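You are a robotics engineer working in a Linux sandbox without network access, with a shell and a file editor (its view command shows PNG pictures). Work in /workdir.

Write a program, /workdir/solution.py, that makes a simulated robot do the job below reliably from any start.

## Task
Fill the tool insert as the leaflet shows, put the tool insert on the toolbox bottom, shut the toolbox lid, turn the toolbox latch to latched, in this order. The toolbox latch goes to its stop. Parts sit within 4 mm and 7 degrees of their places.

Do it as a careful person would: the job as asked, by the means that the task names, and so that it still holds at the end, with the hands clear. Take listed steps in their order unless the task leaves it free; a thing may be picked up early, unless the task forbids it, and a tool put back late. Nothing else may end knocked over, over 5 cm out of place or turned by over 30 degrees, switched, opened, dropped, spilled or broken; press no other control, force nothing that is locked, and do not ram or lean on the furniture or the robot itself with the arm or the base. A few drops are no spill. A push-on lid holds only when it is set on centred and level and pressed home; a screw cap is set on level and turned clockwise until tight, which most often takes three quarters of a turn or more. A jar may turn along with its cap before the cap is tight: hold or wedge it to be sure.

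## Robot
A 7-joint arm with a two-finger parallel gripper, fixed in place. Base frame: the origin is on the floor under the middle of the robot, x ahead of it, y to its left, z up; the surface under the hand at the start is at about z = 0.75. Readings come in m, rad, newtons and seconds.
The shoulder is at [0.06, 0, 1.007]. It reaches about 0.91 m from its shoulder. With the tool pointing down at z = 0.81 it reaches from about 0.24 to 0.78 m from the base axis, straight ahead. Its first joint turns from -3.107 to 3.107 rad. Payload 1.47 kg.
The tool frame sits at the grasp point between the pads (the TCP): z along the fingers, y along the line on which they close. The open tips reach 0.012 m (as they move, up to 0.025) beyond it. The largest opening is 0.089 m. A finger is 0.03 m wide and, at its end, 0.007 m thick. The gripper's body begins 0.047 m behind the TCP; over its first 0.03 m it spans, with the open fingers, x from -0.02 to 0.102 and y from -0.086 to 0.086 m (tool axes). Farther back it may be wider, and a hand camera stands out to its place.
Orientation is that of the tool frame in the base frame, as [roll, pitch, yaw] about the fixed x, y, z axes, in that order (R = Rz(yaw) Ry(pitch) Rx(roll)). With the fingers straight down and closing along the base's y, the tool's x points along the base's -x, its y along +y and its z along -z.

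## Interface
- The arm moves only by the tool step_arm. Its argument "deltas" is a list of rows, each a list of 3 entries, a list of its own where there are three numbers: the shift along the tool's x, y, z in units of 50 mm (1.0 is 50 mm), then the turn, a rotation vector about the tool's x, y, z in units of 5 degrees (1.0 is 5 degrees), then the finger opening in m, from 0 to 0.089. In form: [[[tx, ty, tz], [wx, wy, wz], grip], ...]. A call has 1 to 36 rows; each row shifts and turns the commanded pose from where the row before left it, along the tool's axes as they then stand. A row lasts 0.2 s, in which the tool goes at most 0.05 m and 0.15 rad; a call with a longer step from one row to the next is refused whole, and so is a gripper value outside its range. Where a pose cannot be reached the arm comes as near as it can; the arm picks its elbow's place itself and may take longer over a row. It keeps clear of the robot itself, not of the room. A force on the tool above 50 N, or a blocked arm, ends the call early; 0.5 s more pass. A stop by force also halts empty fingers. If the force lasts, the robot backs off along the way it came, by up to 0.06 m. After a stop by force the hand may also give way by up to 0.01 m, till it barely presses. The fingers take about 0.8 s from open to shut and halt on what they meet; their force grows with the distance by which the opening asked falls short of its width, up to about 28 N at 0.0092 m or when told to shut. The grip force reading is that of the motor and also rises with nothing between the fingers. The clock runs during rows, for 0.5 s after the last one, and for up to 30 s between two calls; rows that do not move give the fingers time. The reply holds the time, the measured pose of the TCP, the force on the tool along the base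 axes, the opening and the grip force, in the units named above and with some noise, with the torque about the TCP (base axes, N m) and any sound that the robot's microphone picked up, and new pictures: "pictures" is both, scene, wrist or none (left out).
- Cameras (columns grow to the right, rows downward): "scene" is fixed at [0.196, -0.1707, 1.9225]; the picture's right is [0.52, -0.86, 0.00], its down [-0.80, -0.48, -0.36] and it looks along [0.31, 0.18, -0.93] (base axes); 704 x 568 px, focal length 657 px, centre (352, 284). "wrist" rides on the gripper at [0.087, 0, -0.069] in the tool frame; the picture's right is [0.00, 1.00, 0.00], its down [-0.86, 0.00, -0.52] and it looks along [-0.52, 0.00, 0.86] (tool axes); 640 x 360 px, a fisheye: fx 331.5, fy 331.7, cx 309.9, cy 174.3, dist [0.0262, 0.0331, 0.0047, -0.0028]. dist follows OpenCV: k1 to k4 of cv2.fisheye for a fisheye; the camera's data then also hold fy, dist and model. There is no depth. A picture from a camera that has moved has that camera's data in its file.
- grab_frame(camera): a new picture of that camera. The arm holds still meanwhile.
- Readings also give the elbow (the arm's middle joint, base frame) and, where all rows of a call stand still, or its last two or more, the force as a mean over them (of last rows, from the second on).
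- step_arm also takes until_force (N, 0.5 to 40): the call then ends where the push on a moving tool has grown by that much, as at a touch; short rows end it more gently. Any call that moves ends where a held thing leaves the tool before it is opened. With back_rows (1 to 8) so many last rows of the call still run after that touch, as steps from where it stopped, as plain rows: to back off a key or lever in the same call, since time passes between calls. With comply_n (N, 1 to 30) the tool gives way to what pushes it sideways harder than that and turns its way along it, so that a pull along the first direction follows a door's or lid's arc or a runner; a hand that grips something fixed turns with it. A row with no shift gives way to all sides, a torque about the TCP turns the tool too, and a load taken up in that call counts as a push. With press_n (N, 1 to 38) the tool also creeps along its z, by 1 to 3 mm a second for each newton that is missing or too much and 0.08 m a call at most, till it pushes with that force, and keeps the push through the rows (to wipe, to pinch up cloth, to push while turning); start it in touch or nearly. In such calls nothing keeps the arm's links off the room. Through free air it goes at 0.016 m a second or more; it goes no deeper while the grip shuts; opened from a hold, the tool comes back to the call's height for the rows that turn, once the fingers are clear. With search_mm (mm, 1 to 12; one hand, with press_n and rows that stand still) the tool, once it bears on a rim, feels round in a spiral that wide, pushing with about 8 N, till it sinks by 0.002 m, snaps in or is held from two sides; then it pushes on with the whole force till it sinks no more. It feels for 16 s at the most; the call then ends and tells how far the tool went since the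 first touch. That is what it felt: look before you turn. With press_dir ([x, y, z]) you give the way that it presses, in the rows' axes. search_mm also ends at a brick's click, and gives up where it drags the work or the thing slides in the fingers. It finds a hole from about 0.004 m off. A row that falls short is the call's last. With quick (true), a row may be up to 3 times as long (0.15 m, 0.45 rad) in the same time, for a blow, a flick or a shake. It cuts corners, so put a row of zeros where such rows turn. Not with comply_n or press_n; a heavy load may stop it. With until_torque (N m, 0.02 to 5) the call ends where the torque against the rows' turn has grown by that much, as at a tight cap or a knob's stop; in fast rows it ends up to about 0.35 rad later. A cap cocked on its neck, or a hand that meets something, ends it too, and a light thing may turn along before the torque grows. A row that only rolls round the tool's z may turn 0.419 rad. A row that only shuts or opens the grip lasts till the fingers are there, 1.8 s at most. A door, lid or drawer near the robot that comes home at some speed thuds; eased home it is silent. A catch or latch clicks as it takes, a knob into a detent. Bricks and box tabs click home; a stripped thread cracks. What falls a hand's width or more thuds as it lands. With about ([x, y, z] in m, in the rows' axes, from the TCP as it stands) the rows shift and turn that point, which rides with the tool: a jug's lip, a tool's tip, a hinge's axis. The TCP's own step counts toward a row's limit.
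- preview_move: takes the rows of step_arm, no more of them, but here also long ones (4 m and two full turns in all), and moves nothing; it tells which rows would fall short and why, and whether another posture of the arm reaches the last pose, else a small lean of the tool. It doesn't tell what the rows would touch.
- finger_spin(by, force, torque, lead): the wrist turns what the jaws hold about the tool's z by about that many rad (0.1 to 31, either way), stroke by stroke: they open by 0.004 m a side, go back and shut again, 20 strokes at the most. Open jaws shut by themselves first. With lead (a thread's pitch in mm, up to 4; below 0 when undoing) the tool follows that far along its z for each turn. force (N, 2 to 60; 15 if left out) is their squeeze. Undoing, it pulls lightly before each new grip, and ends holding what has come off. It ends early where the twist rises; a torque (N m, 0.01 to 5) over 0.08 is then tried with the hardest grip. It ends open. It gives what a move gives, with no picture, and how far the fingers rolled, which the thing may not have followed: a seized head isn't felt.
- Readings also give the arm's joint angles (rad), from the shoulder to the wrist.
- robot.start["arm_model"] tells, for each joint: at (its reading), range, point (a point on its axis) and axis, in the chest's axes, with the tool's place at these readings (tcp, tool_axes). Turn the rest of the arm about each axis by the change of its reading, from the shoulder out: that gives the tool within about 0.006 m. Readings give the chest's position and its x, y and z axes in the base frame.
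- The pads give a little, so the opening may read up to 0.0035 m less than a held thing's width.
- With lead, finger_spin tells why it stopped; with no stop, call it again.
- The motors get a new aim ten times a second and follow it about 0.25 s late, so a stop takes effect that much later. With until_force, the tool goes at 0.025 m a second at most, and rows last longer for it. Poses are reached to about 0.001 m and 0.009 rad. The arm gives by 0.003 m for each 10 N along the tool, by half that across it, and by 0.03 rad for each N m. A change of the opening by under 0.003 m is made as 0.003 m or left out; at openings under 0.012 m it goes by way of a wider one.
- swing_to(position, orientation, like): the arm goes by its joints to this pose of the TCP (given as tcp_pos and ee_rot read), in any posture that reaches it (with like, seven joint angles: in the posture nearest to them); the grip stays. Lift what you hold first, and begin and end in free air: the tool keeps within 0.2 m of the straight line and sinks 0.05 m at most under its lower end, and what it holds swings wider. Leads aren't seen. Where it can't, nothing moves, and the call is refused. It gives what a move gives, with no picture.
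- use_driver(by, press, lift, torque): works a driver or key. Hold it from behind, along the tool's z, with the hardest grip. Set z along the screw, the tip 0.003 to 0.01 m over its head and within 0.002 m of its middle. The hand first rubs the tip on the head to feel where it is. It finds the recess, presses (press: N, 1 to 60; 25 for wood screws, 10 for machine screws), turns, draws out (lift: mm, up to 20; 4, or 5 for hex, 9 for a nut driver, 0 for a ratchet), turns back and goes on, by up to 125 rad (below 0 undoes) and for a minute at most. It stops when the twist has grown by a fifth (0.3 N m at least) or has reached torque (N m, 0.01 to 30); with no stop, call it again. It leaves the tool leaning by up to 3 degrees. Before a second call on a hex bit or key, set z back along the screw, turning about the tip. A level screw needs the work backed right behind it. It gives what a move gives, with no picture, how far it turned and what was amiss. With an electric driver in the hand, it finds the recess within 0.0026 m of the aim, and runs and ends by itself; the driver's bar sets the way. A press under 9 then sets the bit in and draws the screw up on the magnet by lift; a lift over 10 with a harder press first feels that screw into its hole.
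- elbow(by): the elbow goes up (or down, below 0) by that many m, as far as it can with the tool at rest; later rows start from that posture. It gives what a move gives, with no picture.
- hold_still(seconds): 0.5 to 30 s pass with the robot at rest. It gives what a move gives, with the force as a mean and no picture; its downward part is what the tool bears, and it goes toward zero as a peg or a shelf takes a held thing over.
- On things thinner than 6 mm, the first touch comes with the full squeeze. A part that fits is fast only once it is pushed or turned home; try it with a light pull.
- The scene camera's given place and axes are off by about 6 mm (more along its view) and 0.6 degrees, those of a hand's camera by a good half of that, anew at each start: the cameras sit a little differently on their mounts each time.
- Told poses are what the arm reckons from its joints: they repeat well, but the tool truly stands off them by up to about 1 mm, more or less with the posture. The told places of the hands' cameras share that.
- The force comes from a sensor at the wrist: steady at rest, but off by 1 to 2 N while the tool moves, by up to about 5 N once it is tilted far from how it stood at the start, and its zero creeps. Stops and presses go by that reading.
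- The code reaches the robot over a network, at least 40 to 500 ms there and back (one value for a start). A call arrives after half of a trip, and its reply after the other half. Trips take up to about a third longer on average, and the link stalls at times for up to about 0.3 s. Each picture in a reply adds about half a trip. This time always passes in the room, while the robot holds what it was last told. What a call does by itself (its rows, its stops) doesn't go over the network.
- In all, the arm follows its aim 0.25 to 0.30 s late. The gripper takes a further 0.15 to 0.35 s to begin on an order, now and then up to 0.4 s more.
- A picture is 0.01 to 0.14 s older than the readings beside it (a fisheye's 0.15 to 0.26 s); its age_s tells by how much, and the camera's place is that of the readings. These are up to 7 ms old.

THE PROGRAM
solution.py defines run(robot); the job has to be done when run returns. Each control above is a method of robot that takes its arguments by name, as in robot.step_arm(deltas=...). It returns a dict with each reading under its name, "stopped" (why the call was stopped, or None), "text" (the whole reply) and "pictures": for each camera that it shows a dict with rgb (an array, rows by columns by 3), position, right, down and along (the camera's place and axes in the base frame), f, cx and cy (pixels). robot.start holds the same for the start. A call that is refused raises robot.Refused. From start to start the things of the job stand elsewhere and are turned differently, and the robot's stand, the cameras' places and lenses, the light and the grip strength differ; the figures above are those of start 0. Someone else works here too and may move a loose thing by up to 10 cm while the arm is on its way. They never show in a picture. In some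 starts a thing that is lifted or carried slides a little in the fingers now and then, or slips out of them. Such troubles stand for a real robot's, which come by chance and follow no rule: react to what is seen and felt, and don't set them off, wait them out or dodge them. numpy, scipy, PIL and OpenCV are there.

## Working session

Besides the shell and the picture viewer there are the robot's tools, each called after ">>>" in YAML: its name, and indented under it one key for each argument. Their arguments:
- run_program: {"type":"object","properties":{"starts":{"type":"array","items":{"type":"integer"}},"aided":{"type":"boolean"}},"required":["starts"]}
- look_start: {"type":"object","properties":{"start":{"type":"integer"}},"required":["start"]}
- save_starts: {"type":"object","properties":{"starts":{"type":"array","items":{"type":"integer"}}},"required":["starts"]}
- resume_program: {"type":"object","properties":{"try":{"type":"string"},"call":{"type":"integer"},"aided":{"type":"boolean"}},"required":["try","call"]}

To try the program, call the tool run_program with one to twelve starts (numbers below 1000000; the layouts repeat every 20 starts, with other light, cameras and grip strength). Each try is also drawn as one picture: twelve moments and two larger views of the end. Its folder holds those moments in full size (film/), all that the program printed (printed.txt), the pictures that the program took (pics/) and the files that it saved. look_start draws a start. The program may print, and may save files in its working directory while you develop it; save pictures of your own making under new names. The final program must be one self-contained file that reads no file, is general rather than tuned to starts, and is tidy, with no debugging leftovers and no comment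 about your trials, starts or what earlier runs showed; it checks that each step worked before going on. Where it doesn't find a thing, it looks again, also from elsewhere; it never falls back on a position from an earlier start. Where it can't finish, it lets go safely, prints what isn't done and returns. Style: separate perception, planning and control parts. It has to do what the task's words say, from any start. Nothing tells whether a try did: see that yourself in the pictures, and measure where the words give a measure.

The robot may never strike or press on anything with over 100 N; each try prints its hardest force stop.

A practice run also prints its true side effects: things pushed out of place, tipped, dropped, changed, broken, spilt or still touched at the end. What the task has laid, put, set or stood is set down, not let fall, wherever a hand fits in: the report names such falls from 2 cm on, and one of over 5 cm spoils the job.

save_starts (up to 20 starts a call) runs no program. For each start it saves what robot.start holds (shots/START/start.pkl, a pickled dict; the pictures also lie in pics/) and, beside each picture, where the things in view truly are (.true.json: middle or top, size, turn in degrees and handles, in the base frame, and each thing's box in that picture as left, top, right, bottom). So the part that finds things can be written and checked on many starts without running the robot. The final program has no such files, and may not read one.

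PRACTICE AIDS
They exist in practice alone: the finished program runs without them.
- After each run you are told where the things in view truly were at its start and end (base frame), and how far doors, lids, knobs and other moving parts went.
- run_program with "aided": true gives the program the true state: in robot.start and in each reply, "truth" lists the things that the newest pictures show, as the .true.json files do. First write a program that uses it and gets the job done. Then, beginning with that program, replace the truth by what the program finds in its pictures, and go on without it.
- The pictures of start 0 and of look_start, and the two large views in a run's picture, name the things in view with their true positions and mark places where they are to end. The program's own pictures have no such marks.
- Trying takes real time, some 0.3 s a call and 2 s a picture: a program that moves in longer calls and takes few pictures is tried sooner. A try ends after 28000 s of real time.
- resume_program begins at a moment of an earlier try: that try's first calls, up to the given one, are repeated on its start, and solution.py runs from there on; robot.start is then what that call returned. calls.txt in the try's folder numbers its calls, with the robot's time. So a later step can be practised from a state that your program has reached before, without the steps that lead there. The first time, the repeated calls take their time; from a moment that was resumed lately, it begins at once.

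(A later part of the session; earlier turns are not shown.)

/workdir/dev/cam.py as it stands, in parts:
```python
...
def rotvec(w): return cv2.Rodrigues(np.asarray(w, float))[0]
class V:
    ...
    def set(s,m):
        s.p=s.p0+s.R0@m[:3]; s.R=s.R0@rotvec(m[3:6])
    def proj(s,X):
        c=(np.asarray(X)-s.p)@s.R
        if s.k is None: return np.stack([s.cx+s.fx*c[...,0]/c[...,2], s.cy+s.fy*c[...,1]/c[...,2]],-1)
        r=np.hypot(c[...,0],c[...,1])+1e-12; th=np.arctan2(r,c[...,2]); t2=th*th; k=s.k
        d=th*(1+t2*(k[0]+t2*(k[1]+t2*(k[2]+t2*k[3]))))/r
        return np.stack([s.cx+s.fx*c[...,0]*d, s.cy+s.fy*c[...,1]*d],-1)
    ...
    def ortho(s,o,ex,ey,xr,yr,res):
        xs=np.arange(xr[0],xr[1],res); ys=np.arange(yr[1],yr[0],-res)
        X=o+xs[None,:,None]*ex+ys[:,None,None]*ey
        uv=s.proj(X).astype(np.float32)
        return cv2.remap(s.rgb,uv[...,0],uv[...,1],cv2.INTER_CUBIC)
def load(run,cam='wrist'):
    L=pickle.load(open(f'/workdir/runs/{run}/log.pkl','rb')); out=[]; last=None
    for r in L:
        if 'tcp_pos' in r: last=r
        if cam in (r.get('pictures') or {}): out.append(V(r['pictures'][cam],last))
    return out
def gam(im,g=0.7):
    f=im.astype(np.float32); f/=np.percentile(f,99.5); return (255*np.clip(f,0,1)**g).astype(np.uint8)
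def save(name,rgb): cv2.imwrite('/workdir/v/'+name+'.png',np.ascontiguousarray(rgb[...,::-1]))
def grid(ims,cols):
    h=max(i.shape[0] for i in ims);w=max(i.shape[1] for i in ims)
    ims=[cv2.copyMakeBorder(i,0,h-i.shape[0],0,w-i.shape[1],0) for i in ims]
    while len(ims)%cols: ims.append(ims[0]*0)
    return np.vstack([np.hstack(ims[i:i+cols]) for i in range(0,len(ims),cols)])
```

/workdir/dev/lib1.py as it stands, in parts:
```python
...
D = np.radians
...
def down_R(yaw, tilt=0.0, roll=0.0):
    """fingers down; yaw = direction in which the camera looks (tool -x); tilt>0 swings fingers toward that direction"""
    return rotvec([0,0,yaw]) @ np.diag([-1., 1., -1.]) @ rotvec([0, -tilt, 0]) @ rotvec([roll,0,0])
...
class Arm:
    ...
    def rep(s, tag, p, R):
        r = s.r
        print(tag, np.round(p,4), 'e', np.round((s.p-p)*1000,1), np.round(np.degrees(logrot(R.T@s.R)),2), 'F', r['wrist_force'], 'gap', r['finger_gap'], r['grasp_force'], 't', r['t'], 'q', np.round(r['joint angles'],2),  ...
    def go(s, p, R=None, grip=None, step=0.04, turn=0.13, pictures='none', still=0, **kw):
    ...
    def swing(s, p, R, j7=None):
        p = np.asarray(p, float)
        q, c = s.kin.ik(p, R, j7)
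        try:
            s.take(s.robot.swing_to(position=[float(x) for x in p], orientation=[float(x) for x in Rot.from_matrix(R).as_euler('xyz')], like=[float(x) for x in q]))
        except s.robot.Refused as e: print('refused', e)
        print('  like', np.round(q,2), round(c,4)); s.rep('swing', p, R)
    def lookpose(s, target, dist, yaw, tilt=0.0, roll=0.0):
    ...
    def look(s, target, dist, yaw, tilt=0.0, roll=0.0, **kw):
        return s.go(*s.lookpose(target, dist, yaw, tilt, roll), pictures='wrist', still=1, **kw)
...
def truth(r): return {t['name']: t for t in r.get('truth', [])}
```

View /workdir/v/a.png

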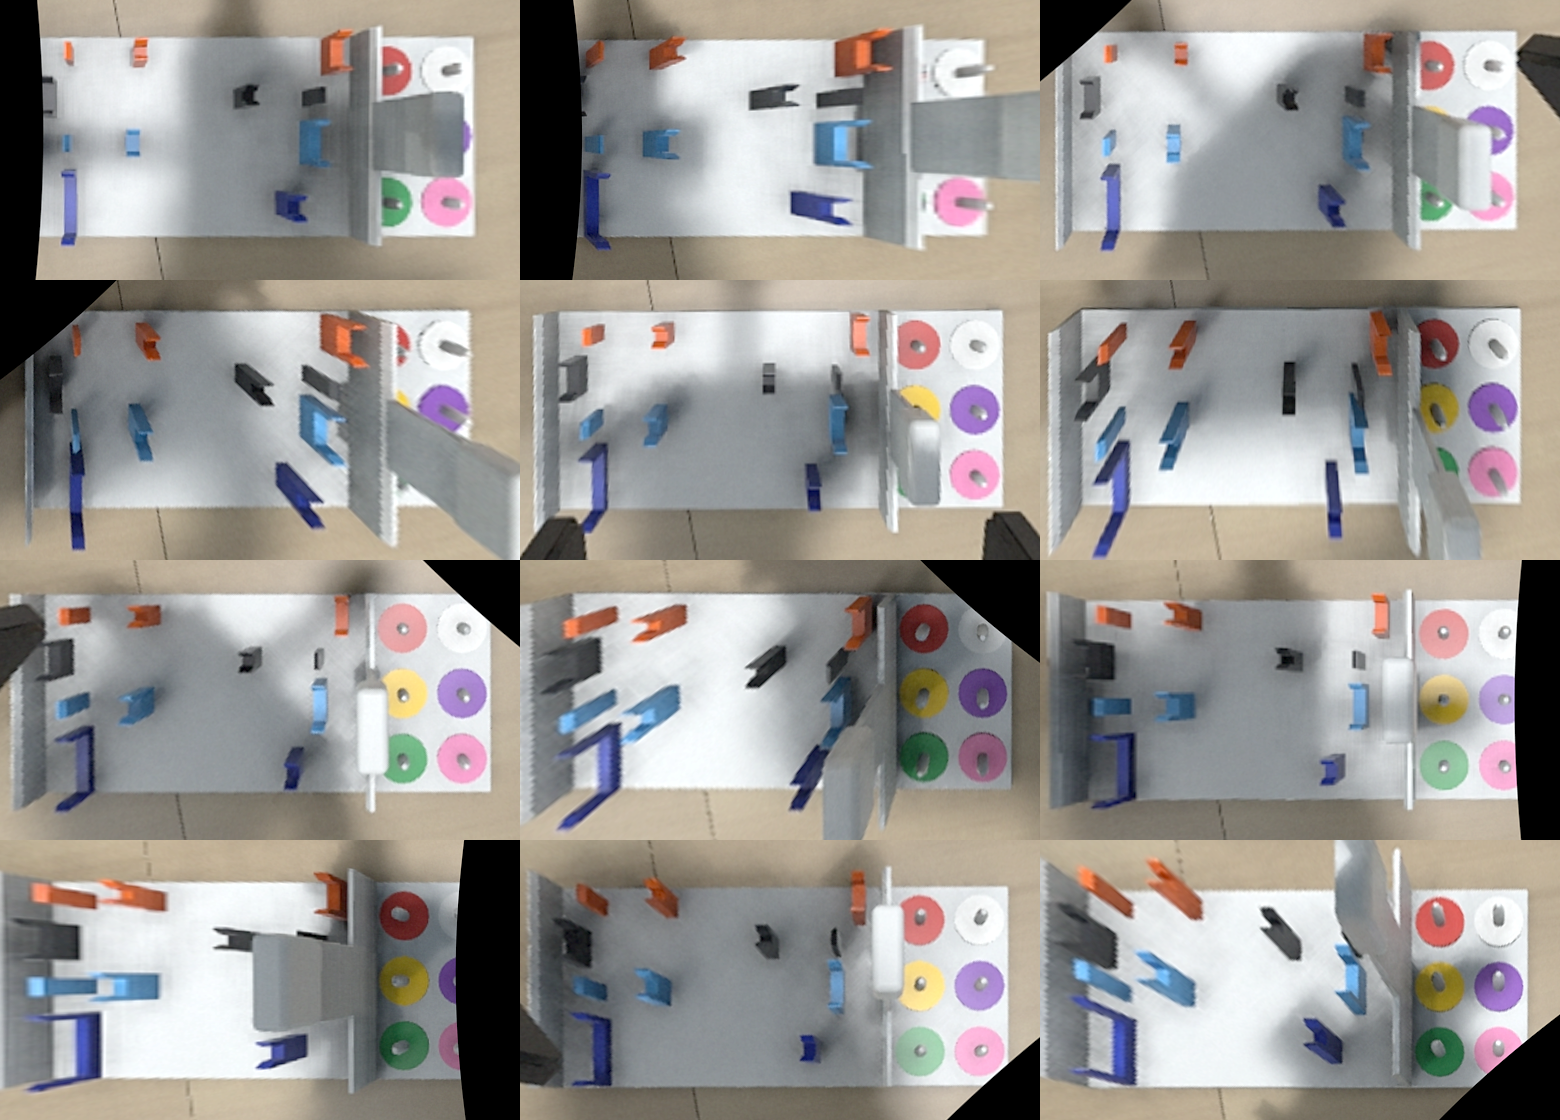

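View /workdir/v/b.png

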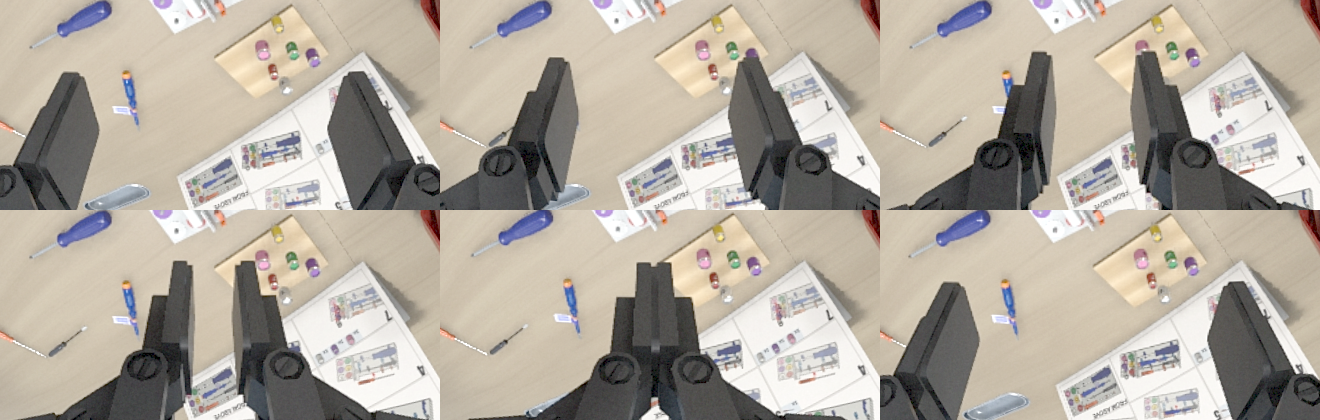

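```bash
cd /workdir/dev; cat >> cam.py <<'EOF'
def hits(v,X,T,d,reach):
    """edge search; X,T world pts/tangents; d (N,3) expected colour step along +normal (normal = tangent turned left, seen from camera) or None"""
    uv=v.proj(X); t=v.proj(X+1e-4*T)-uv; t/=np.linalg.norm(t,axis=1,keepdims=True)+1e-12; n=np.c_[t[:,1],-t[:,0]]
    s=np.arange(-reach-1,reach+1.01,0.5)
    P=0
    for a in (-1,0,1):
        q=(uv[:,None]+a*t[:,None]+s[None,:,None]*n[:,None]).astype(np.float32)
        P=P+cv2.remap(v.lin,q[...,0],q[...,1],cv2.INTER_LINEAR,borderMode=cv2.BORDER_REPLICATE)/3
    G=P[:,2:]-P[:,:-2]; s=s[1:-1]
    sc=np.linalg.norm(G,axis=2) if d is None else np.einsum('nsc,nc->ns',G,d)
    sc=sc/(P.mean(axis=(1,2))[:,None]+10)
    pk=(sc[:,1:-1]>=sc[:,2:])&(sc[:,1:-1]>sc[:,:-2])
    w=np.where(pk,sc[:,1:-1],0)*np.exp(-0.5*(s[1:-1]/(0.8*reach))**2)
    i=w.argmax(1)+1; k=np.arange(len(i)); a,b,c=sc[k,i-1],sc[k,i],sc[k,i+1]
    off=s[i]+0.5*np.clip(0.5*(a-c)/(a-2*b+c-1e-9),-1,1)
    h,wd=v.rgb.shape[:2]
    ok=(w.max(1)>0.03)&(uv[:,0]>4)&(uv[:,0]<wd-5)&(uv[:,1]>4)&(uv[:,1]<h-5)
    return uv+off[:,None]*n,n,ok,b
def blocked(X,c,boxes,eps=0.0004):
    d=c-X; L=np.linalg.norm(d,axis=1,keepdims=True); d=d/L; d=np.where(abs(d)<1e-9,1e-9,d); out=np.zeros(len(X),bool)
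    for lo,hi in boxes:
        a=(np.array(lo)+eps*0.3-X)/d; b=(np.array(hi)-eps*0.3-X)/d
        t0=np.minimum(a,b).max(1); t1=np.maximum(a,b).min(1)
        out|=(t1>np.maximum(t0,eps))
    return out
def finger_boxes(gap):
    g=gap/2
    return [((-0.019,s0,-0.06),(0.019,s1,0.027)) for s0,s1 in ((g-0.003,g+0.017),(-g-0.017,-g+0.003))]
def tool(v): return np.array(v.r['tcp_pos']),Rot.from_euler('xyz',v.r['ee_rot']).as_matrix()
def by_fingers(v,X):
    p,R=tool(v); return blocked((X-p)@R,(v.p-p)@R,finger_boxes(v.r['finger_gap']))
def Rz(a): return rotvec([0,0,a])
EOF
cat > cal1.py <<'EOF'
from cam import *
A=load('002_start10');B=load('003_start10')
views=B[-12:]+A[7:11]+A[15:21]
COL={'red':(.8,.1,.1),'yellow':(.9,.7,.1),'green':(.1,.55,.2),'purple':(.45,.2,.7),'pink':(.9,.4,.65)}
IDX={'red':(0,0),'yellow':(0,1),'green':(0,2),'purple':(1,1),'pink':(1,2)}
def model(g):
    xi,xo,y0,y1,y2,r,hw,zd=g
    X=[];T=[];d=[]
    a=np.linspace(0,2*np.pi,28,endpoint=False)
    for n,(i,j) in IDX.items():
        X.append(np.c_[(xi,xo)[i]+r*np.cos(a),(y0,y1,y2)[j]+r*np.sin(a),0*a+zd]);T.append(np.c_[-np.sin(a),np.cos(a),0*a])
        c=np.array(COL[n])-0.85; d.append(np.tile(c/np.linalg.norm(c),(len(a),1)))
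    c=np.array([.3,.55,.78])
    for p,q,n in (((-.108,-hw),(.112,-hw),40),((.114,-hw+.002),(.114,hw-.002),20),((.112,hw),(-.108,hw),40)):
        u=np.linspace(0,1,n)[:,None];p=np.r_[p,0];q=np.r_[q,0]
        X.append(p+u*(q-p));T.append(np.tile((q-p)/np.linalg.norm(q-p),(n,1)));d.append(np.tile(c,(n,1)))
    return np.vstack(X),np.vstack(T),np.vstack(d)
boxes=[((.050,-.051,0),(.058,.051,.03)),((.044,-.018,0),(.062,.018,.062)),((-.116,-.05,0),(-.108,.05,.03))]
x=np.r_[0.577,-0.005,0.754,np.radians(-100),np.zeros(6),.072,.1005,.031,-.0015,-.034,.012,.049,0]
def world(x):
    X,T,d=model(x[10:]);R=Rz(x[3]);return X@R.T+x[:3],T@R.T,d,X
for reach in (14,10,7,4,3,2,2):
    W,T,d,X=world(x);obs=[]
    for v in views:
        v.set(x[4:10]);h,n,ok,b=hits(v,W,T,d,reach)
        c=(v.p-x[:3])@Rz(x[3])
        ok&=~blocked(X,c,boxes)&~by_fingers(v,W)
        # plate edges facing the camera show their side: drop
        out=np.c_[model(x[10:])[1][:,1],-model(x[10:])[1][:,0]]
        ok[140:]&=(np.einsum('nc,nc->n',out,(c-X)[:,:2])<0.01)[140:]
        obs.append((h,n,ok))
    def f(x):
        W=world(x)[0];r=[]
        for v,(h,n,ok) in zip(views,obs):
            v.set(x[4:10]);r.append(((v.proj(W[ok])-h[ok])*n[ok]).sum(1))
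        return np.concatenate(r+[x[4:7]/0.01,x[7:10]/0.02,[x[17]/0.002]])
    s=least_squares(f,x,loss='cauchy',f_scale=max(0.4,reach/5),x_scale='jac');x=s.x
    print(reach,len(s.fun),np.median(abs(s.fun)),x[:3],np.degrees(x[3]),x[4:7]*1000,np.degrees(x[7:10]),x[10:]*1000)
np.save('cal10.npy',x)
k=0
for v,(h,n,ok) in zip(views,obs):
    v.set(x[4:10]);W=world(x)[0];r=((v.proj(W[ok])-h[ok])*n[ok]).sum(1)
    J=np.stack([((v.proj(W[ok]+1e-3*e)-v.proj(W[ok]))*n[ok]).sum(1) for e in np.eye(3)[:2]],1)
    g=abs(r)<1.5
    print(ok.sum(),round(np.median(abs(r)),2),np.linalg.lstsq(J[g],-r[g],rcond=None)[0].round(2),end=' | ')
EOF
python3 cal1.py
```

```text
14 2885 0.4082603070196385 [ 0.578  -0.0041  0.7532] -99.99545966512044 [-2.2641  2.9227 -0.914 ] [-0.2994  0.3618  0.2031] [ 69.1836  99.2381  32.9641   0.0204 -32.9428  12.1794  50.3012   0.7603]
10 2776 0.2910901432031936 [ 0.578  -0.0041  0.7533] -99.9323457103809 [-2.3505  3.2667 -1.0094] [-0.2333  0.3744  0.1552] [ 69.2626  99.2866  33.0593   0.0085 -33.0005  12.5502  50.3306   0.7247]
7 2762 0.2922154674289965 [ 0.578  -0.0041  0.7533] -99.92477013797506 [-2.3721  3.3331 -1.0485] [-0.2218  0.3808  0.1486] [ 69.2817  99.2927  33.0554   0.0055 -33.005   12.5478  50.3341   0.7143]
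4 2751 0.29035953066018405 [ 0.578  -0.004   0.7534] -99.91998078776395 [-2.3528  3.4258 -1.0753] [-0.2044  0.38    0.1366] [ 69.3025  99.3068  33.0598   0.0093 -33.0044  12.5493  50.3282   0.7079]
3 2747 0.2851519304206957 [ 0.578  -0.004   0.7534] -99.91982470031793 [-2.3598  3.4576 -1.0837] [-0.1991  0.3833  0.1349] [ 69.3087  99.3089  33.0642   0.0169 -33.0006  12.5497  50.3212   0.7071]
2 2736 0.2830001160396327 [ 0.578  -0.004   0.7535] -99.91423922462461 [-2.3552  3.5114 -1.0525] [-0.1892  0.3848  0.1262] [ 69.3222  99.3118  33.0509   0.0193 -32.9866  12.5505  50.3022   0.706 ]
2 2738 0.2808577970157571 [ 0.578  -0.004   0.7535] -99.91400282602417 [-2.3626  3.5128 -1.0541] [-0.189   0.3864  0.1251] [ 69.3244  99.3136  33.0495   0.0219 -32.9887  12.5492  50.3027   0.7122]
111 0.3 [ 0.14 -0.24] | 73 0.61 [-0.27  1.03] | 96 0.19 [-0.    0.07] | 42 0.19 [-0.03  0.28] | 89 0.38 [-0.07  0.52] | 109 0.34 [0.  0.4] | 197 0.15 [-0.04  0.02] | 168 0.84 [-0.29 -0.75] | 173 0.28 [ 0.17 -0.04] | 151 0.21 [-0.12 -0.1 ] | 191 0.47 [-0.19  0.42] | 152 0.15 [ 0.01 -0.  ] | 159 0.29 [-0.02 -0.37] | 119 0.3 [ 0.28 -0.06] | 95 0.29 [0.24 0.19] | 179 0.13 [-0.04  0.1 ] | 114 0.39 [0.34 0.19] | 134 0.24 [-0.02 -0.08] | 161 0.23 [0.09 0.13] | 206 0.4 [-0.11 -0.34] | 12 0.49 [147.5  848.95] | 0 nan [0. 0.] | 
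numpy/_core/fromnumeric.py:3860: RuntimeWarning: Mean of empty slice.
  return _methods._mean(a, axis=axis, dtype=dtype,
numpy/_core/_methods.py:144: RuntimeWarning: invalid value encountered in scalar divide
  ret = ret.dtype.type(ret / rcount)
```

```bash
cd /workdir/dev; cat >> cam.py <<'EOF'
def ruled(im,xr,yr,res,step=0.01):
    im=im.copy()
    for x in np.arange(np.ceil(xr[0]/step),xr[1]/step):
        u=int(round((x*step-xr[0])/res)); im[::4,min(u,im.shape[1]-1)]=(255,0,0); cv2.putText(im,'%d'%round(x*step*1000),(u+2,12),0,0.4,(0,0,0),2);cv2.putText(im,'%d'%round(x*step*1000),(u+2,12),0,0.4,(255,255,0),1)
    for y in np.arange(np.ceil(yr[0]/step),yr[1]/step):
        u=int(round((yr[1]-y*step)/res)); im[min(u,im.shape[0]-1),::4]=(255,0,0); cv2.putText(im,'%d'%round(y*step*1000),(2,u-2),0,0.4,(0,0,0),2);cv2.putText(im,'%d'%round(y*step*1000),(2,u-2),0,0.4,(255,255,0),1)
    return im
EOF
python3 - <<'EOF'
from cam import *
A=load('002_start10');B=load('003_start10');x=np.load('cal10.npy');R=Rz(x[3]);o=x[:3]
views=B[-12:]+A[7:11]+A[15:21]
for i,v in enumerate(views): v.set(x[4:10]); print(i,((v.p-o)@R*1000).round(),end='; ')
xr=(-0.12,0.12);yr=(-0.06,0.06);res=0.00017
save('a',grid([ruled(gam(views[i].ortho(o,R[:,0],R[:,1],xr,yr,res)),xr,yr,res) for i in (17,19)],1))
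EOF
```

```text
0 [-72.  -3. 216.]; 1 [-143.   -3.  160.]; 2 [-52.  49. 216.]; 3 [-102.   99.  159.]; 4 [ -3.  72. 215.]; 5 [ -1. 142. 161.]; 6 [ 50.  51. 216.]; 7 [100. 103. 160.]; 8 [ 73.   1. 216.]; 9 [143.   2. 160.]; 10 [ 53. -51. 217.]; 11 [ 102. -100.  160.]; 12 [  3.   2. 258.]; 13 [   3. -112.  199.]; 14 [-127.   -3.  224.]; 15 [  3.  -2. 259.]; 16 [  2. -91. 164.]; 17 [  2. -16. 178.]; 18 [ 82. -76. 165.]; 19 [ 82.  -2. 178.]; 20 [  8.  54. 175.]; 21 [  7.  84. 186.]; 
```

View /workdir/v/a.png

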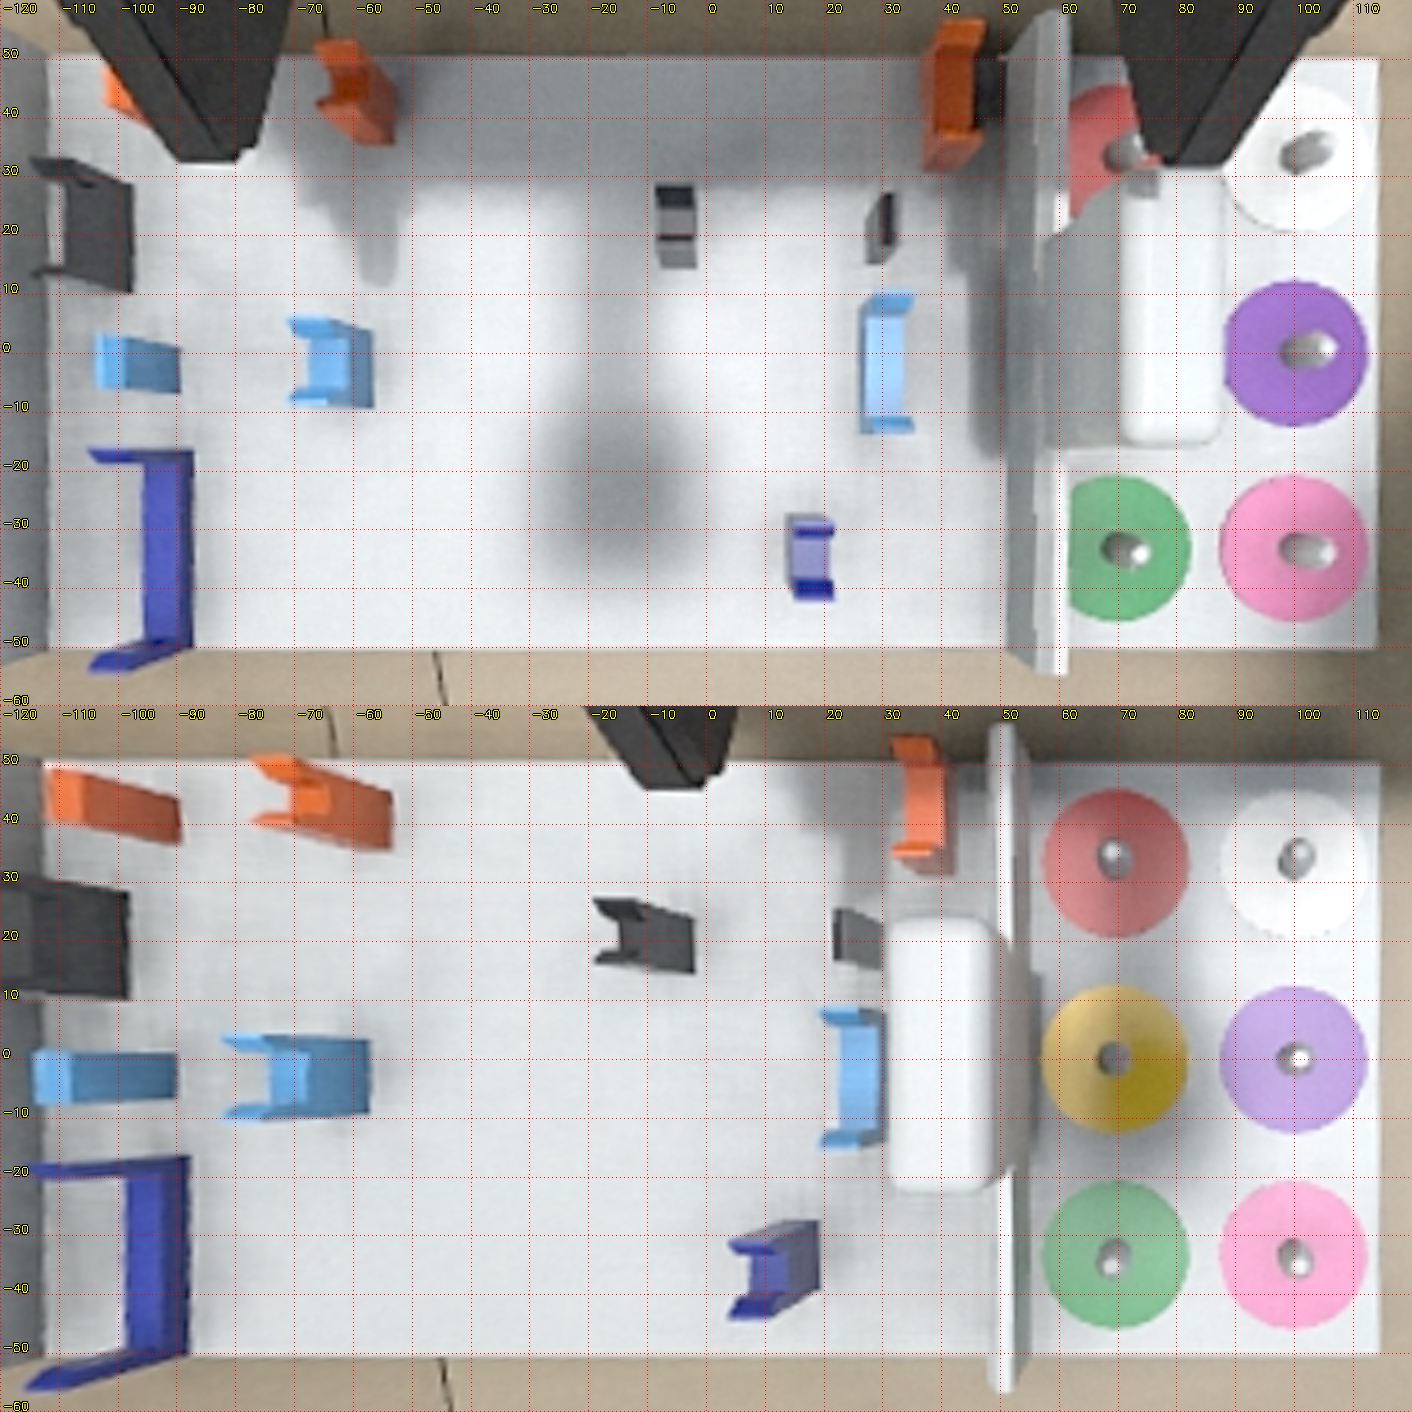

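```bash
cd /workdir/dev; python3 - <<'EOF'
from cam import *
A=load('002_start10');B=load('003_start10');x=np.load('cal10.npy');R=Rz(x[3]);o=x[:3]
views=B[-12:]+A[7:11]+A[15:21]
for i,v in enumerate(views): v.set(x[4:10])
def el(i,xx,yr,zr=(-0.002,0.036)):
    res=0.00012
    return ruled(gam(views[i].ortho(o+R[:,0]*xx,R[:,1],R[:,2],yr,zr,res)),yr,zr,res,0.005)
Y=lambda c:(c-0.022,c+0.022)
ims=[el(9,-0.088,Y(-.033)),el(9,-0.0575,Y(-.003)),el(9,-0.098,Y(.019)),el(9,-0.0535,Y(.0405)),
el(1,0.0135,Y(-.033)),el(1,0.026,Y(-.003)),el(1,-0.0075,Y(.019)),el(1,0.0365,Y(.0405)),
el(9,-0.090,Y(-.003)),el(9,-0.0893,Y(.0405)),el(1,0.0268,Y(.019)),el(9,-0.1123,Y(.04))]
save('a',grid(ims,4))
def el2(i,yy,xr,zr):
    res=0.00015
    return ruled(gam(views[i].ortho(o+R[:,1]*yy,R[:,0],R[:,2],xr,zr,res)),xr,zr,res,0.005)
def el3(i,xx,yr,zr):
    res=0.00015
    return ruled(gam(views[i].ortho(o+R[:,0]*xx,R[:,1],R[:,2],yr,zr,res)),yr,zr,res,0.005)
save('b',grid([el3(1,0.0505,(-.055,.055),(-.002,.075)),el3(9,0.0555,(-.055,.055),(-.002,.075)),el2(18,-0.033,(0.04,0.12),(-.002,.075)),el2(13,-0.0175,(0.02,0.1),(-.002,.075))],2))
EOF
```

```text
(no output)
```

View /workdir/v/a.png

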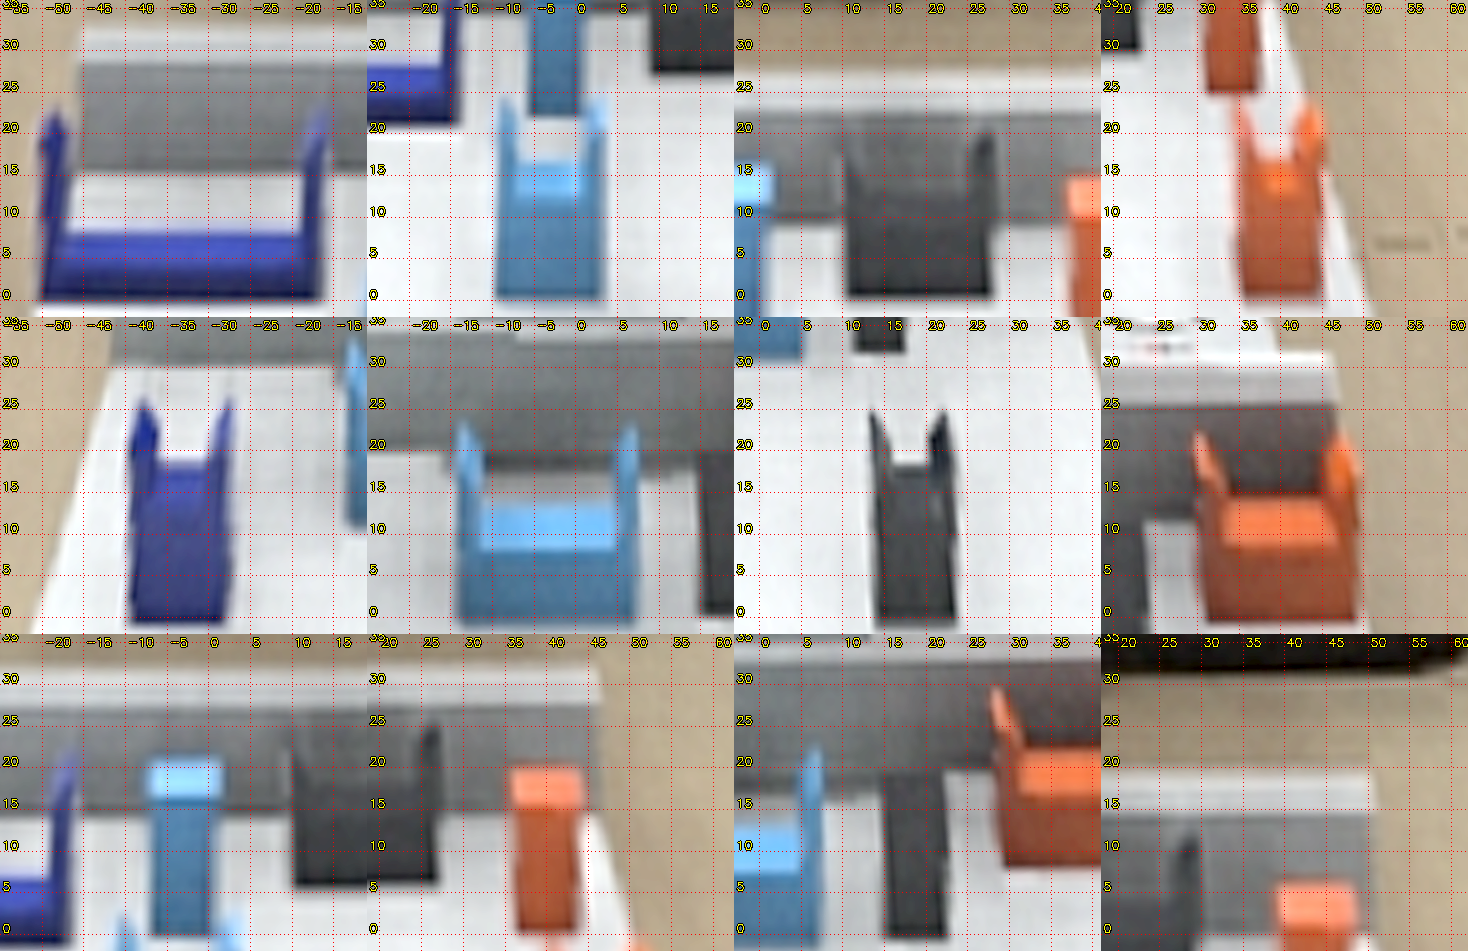

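View /workdir/v/b.png

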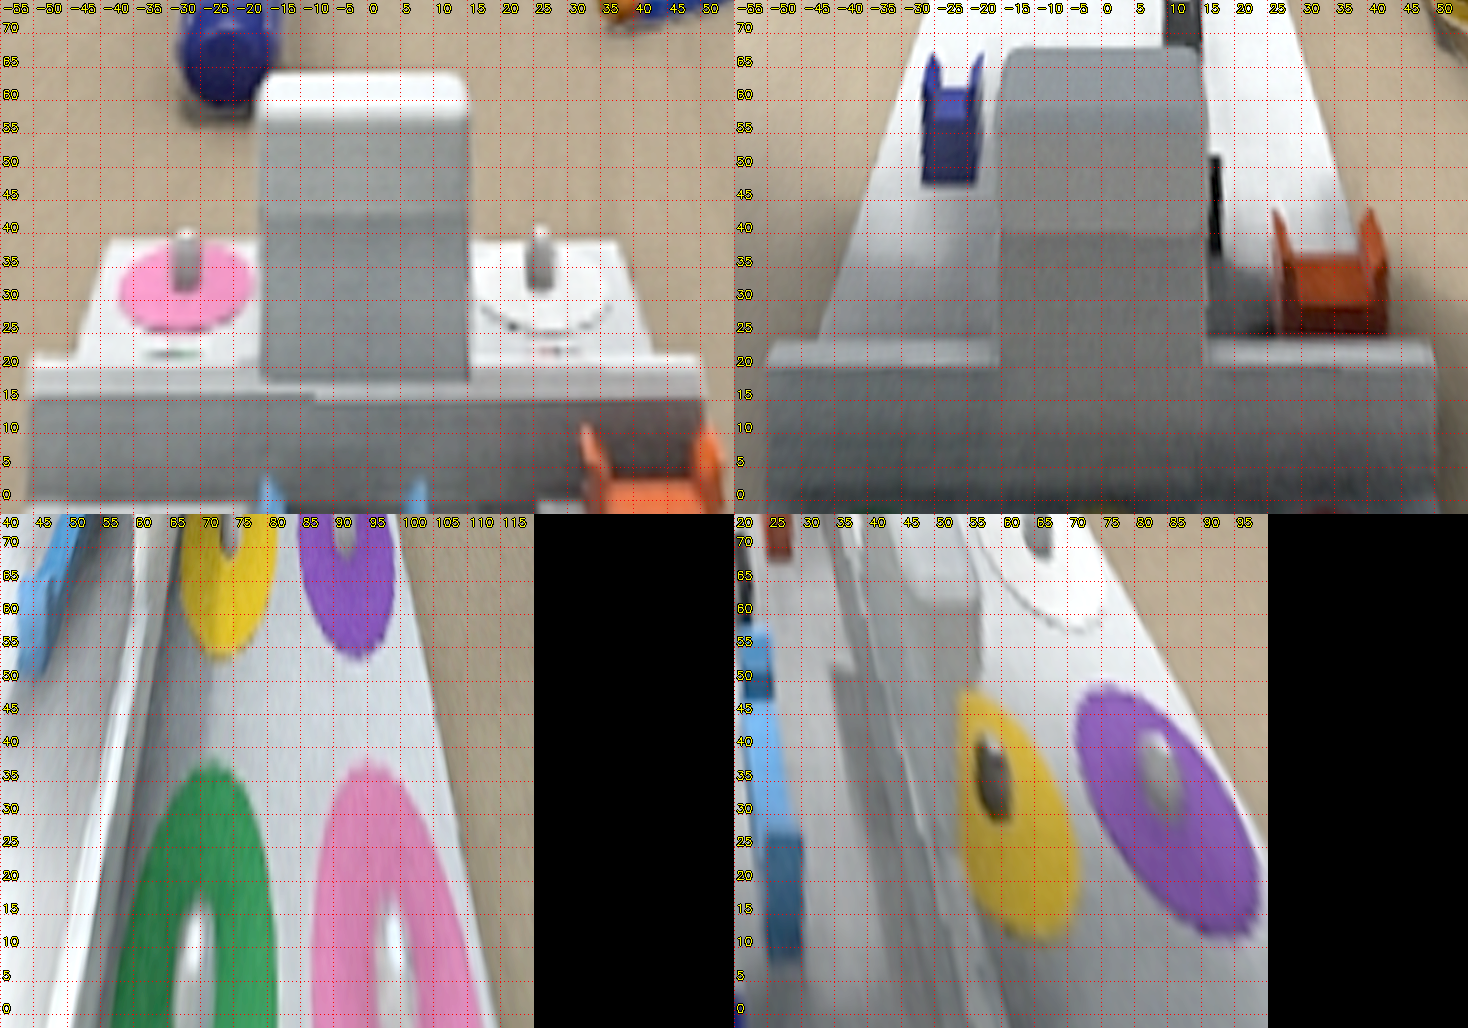

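```bash
cd /workdir
cd dev; python3 - <<'EOF'
import json,numpy as np
for i in range(20):
    T={}
    for c in ['scene','wrist']:
        for t in json.load(open(f'../shots/{i}/pics/000_{c}.true.json'))['things']: T[t['name']]=t
    S=np.array([t['centre'][:2] for n,t in T.items() if 'socket' in n]); d=np.linalg.norm(S[:,None]-S[None],axis=2)+np.eye(6)
    r=[]
    for n,t in T.items():
        if 'screwdr' in n:
            y=np.radians(t['yaw']); h=np.array(t['centre'][:2])-0.035*np.array([np.cos(y),np.sin(y)]); r.append(np.linalg.norm(h-[.06,0]))
    print(i,'sock mind %.3f maxr %.3f'%(d.min(),np.linalg.norm(S-[.06,0],axis=1).max()),'drv',np.round(r,3),'lid %.3f'%np.linalg.norm(np.array(T['toolbox lid']['handles'][0][:2])-[.06,0]))
EOF
cat > e3.py <<'EOF'
def run(robot):
    a = Arm(robot)
    T = truth(robot.start); b = T['toolbox bottom']; c = np.array(b['top']); yaw = D(b['yaw']+90); B = rotvec([0,0,yaw])
    W = lambda x,y,z: np.r_[c[:2],0] + B @ [x,y,z]
    try:
        a.swing([0.5,0.2,1.1], down_R(yaw))
        for tgt,d,dy,tilt in ((W(0,0,0.8),0.42,0,-20),(W(0,0,0.8),0.42,0,10),(W(0.16,0,0.97),0.2,0,20),(W(0.16,0,0.97),0.2,0,50),(W(0.12,-0.1,0.95),0.25,-30,30)):
            a.look(tgt,d,yaw+D(dy),D(tilt))
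        a.go([0.5,0.2,1.1], down_R(yaw))
        a.look(W(-0.065,0,0.815),0.19,yaw,D(30))
        a.look(W(-0.065,0,0.815),0.19,yaw-D(45),D(20))
        a.look(W(-0.075,0,0.815),0.22,yaw-D(88),D(0))
        a.look(W(-0.075,0,0.815),0.22,yaw-D(88),D(-31))
        a.go([0.5,0.2,1.12], down_R(yaw-D(88)))
        a.swing([0.5,0.05,1.12], down_R(yaw+D(90)))
        a.look(W(0.0,-0.05,0.85),0.36,yaw+D(90),D(10))
        a.look(W(0.06,-0.05,0.90),0.30,yaw+D(90),D(20))
        a.look(W(0.13,-0.05,0.93),0.25,yaw+D(80),D(25),D(15))
        a.go([0.5,0.05,1.12], down_R(yaw+D(90)))
        # gripper seen by the scene camera
        s = robot.start['pictures']['scene']; o = s['position'] + 0.0
        q = np.array([0.42,0.25,1.32]); 
        for g in (0.089,0.02):
          for rz in (0,90):
            q = o + 0.5*s['along']
            z = -s['down']*1.0; y = np.cos(D(rz))*s['right']+np.sin(D(rz))*s['along']
            R = np.c_[np.cross(y,z),y,z]; u,_,vt=np.linalg.svd(R); R=u@vt
            a.swing(q+0.08*z,R); a.go(a.p,a.R,grip=g,still=5,pictures='scene')
    finally:
        a.save()
EOF
sed -i "s/^        print(tag, /        print(file=open('p.txt','a'), *(tag, /; s/r\['stopped'\] or '')$/r['stopped'] or ''))/; s/print('  like', np.round(q,2), round(c,4)); //" lib1.py; cat lib1.py e3.py > ../solution.py; python3 -m py_compile ../solution.py
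```

```text
0 sock mind 0.037 maxr 0.658 drv [0.492 0.539 0.642 0.646] lid 0.705
1 sock mind 0.032 maxr 0.705 drv [0.47  0.62  0.591 0.634] lid 0.817
2 sock mind 0.039 maxr 0.688 drv [0.468 0.528 0.51  0.649] lid 0.777
3 sock mind 0.031 maxr 0.638 drv [0.414 0.505 0.594 0.679] lid 0.754
4 sock mind 0.031 maxr 0.708 drv [0.47  0.638 0.652 0.624] lid 0.832
5 sock mind 0.035 maxr 0.640 drv [0.447 0.559 0.642 0.659] lid 0.723
6 sock mind 0.045 maxr 0.640 drv [0.459 0.589 0.602 0.749] lid 0.769
7 sock mind 0.033 maxr 0.703 drv [0.488 0.627 0.64  0.774] lid 0.766
8 sock mind 0.031 maxr 0.657 drv [0.45  0.568 0.616 0.631] lid 0.756
9 sock mind 0.037 maxr 0.702 drv [0.548 0.63  0.744 0.738] lid 0.734
10 sock mind 0.033 maxr 0.708 drv [0.492 0.622 0.734 0.714] lid 0.781
11 sock mind 0.037 maxr 0.656 drv [0.403 0.522 0.631 0.649] lid 0.741
12 sock mind 0.037 maxr 0.703 drv [0.49  0.568 0.64  0.717] lid 0.787
13 sock mind 0.029 maxr 0.639 drv [0.471 0.558 0.61  0.747] lid 0.737
14 sock mind 0.034 maxr 0.711 drv [0.474 0.586 0.646 0.572] lid 0.830
15 sock mind 0.046 maxr 0.640 drv [0.481 0.572 0.536 0.627] lid 0.786
16 sock mind 0.046 maxr 0.709 drv [0.474 0.566 0.631 0.712] lid 0.805
17 sock mind 0.040 maxr 0.640 drv [0.417 0.567 0.599 0.69 ] lid 0.790
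18 sock mind 0.036 maxr 0.689 drv [0.521 0.667 0.708 0.733] lid 0.780
19 sock mind 0.036 maxr 0.694 drv [0.489 0.63  0.659 0.7  ] lid 0.766
```

>>> run_program:
  starts: [9]
  aided: true

```text
start 9: the program ran to its end; ended at 58 s after 25 calls; force stops 0; side effects: none; picture: runs/004_start9/film.png
truly, at the start (base frame, m): tool insert middle [0.578, -0.098, 0.782], turned -83.0 degrees; big cross-head screwdriver middle [0.538, -0.32, 0.76], turned -72.0 degrees; mains tester screwdriver middle [0.627, -0.326, 0.756], turned -76.0 degrees; slim flat screwdriver middle [0.588, -0.49, 0.755], turned 89.0 degrees; slim cross-head screwdriver middle [0.538, -0.539, 0.755], turned 71.0 degrees; red wrench socket middle [0.749, -0.086, 0.771], turned -116.0 degrees; yellow wrench socket middle [0.692, -0.049, 0.771], turned -90.0 degrees; green wrench socket middle [0.748, -0.141, 0.771], turned -90.0 degrees; white wrench socket middle [0.692, -0.141, 0.771], turned -90.0 degrees; purple wrench socket middle [0.748, -0.049, 0.771], turned -90.0 degrees; pink wrench socket middle [0.692, -0.095, 0.771], turned -90.0 degrees; toolbox bottom top [0.633, 0.23, 0.754], turned -118.0 degrees; toolbox lid middle [0.761, 0.161, 0.897], turned to 120.0 degrees (shut 0.0, open 120.0); toolbox latch middle [0.574, 0.261, 0.81], turned to 160.0 degrees (shut 0.0, open 160.0); right tray link middle [0.617, 0.09, 0.851], turned to 120.0 degrees (shut 0.0, open 120.0)
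truly, at the end (base frame, m): tool insert middle [0.578, -0.098, 0.782], turned -83.0 degrees; big cross-head screwdriver middle [0.538, -0.32, 0.76], turned -72.0 degrees; mains tester screwdriver middle [0.627, -0.326, 0.756], turned -76.0 degrees; slim flat screwdriver middle [0.588, -0.49, 0.755], turned 89.0 degrees; slim cross-head screwdriver middle [0.538, -0.539, 0.755], turned 71.0 degrees; yellow wrench socket middle [0.692, -0.049, 0.771], turned -90.0 degrees; white wrench socket middle [0.692, -0.141, 0.771], turned -90.0 degrees; purple wrench socket middle [0.748, -0.049, 0.771], turned -90.0 degrees; toolbox bottom top [0.633, 0.23, 0.754], turned -118.0 degrees; toolbox lid middle [0.761, 0.161, 0.897], turned to 120.0 degrees (shut 0.0, open 120.0); toolbox latch middle [0.574, 0.261, 0.81], turned to 160.0 degrees (shut 0.0, open 160.0)
truly, parts that move: toolbox lid turns from 0 (shut) to 120 (open) degrees: 120 at the start, 120 to 120 on the way, 120 at the end; toolbox latch turns from 0 (shut) to 160 (open) degrees: 160 at the start, 160 to 160 on the way, 160 at the end; right tray link turns from 0 (shut) to 120 (open) degrees: 120 at the start, 120 to 120 on the way, 120 at the end; toolbox tray turns from 0 (shut) to 120 (open) degrees: 120 at the start, 120 to 120 on the way, 120 at the end; left tray link turns from 0 (shut) to 120 (open) degrees: 120 at the start, 120 to 120 on the way, 120 at the end
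```

```bash
cd /workdir/dev; cat ../runs/004_start9/p.txt | sed 's/ F \[[^]]*\]//; s/gap.*q/q/' | awk '{print}' | grep -n -E "e \[[^]]*[0-9][0-9]\." | cut -c1-150; python3 - <<'EOF'
from cam import *
A=load('004_start9');S=load('004_start9','scene');print(len(A),len(S))
save('a',grid([gam(v.rgb[::-1,::-1],0.5) for v in A[1:]],3))
save('b',grid([gam(v.rgb,0.5) for v in S[1:]],2))
EOF
```

```text
2:go [0.6123 0.241  1.1173] e [-26.1 -10.4  -3.9] [-0.28 -4.59 -0.13] q [ 0.3   0.83  0.06  0.36  0.18  2.12 -2.22] 
13 5
```

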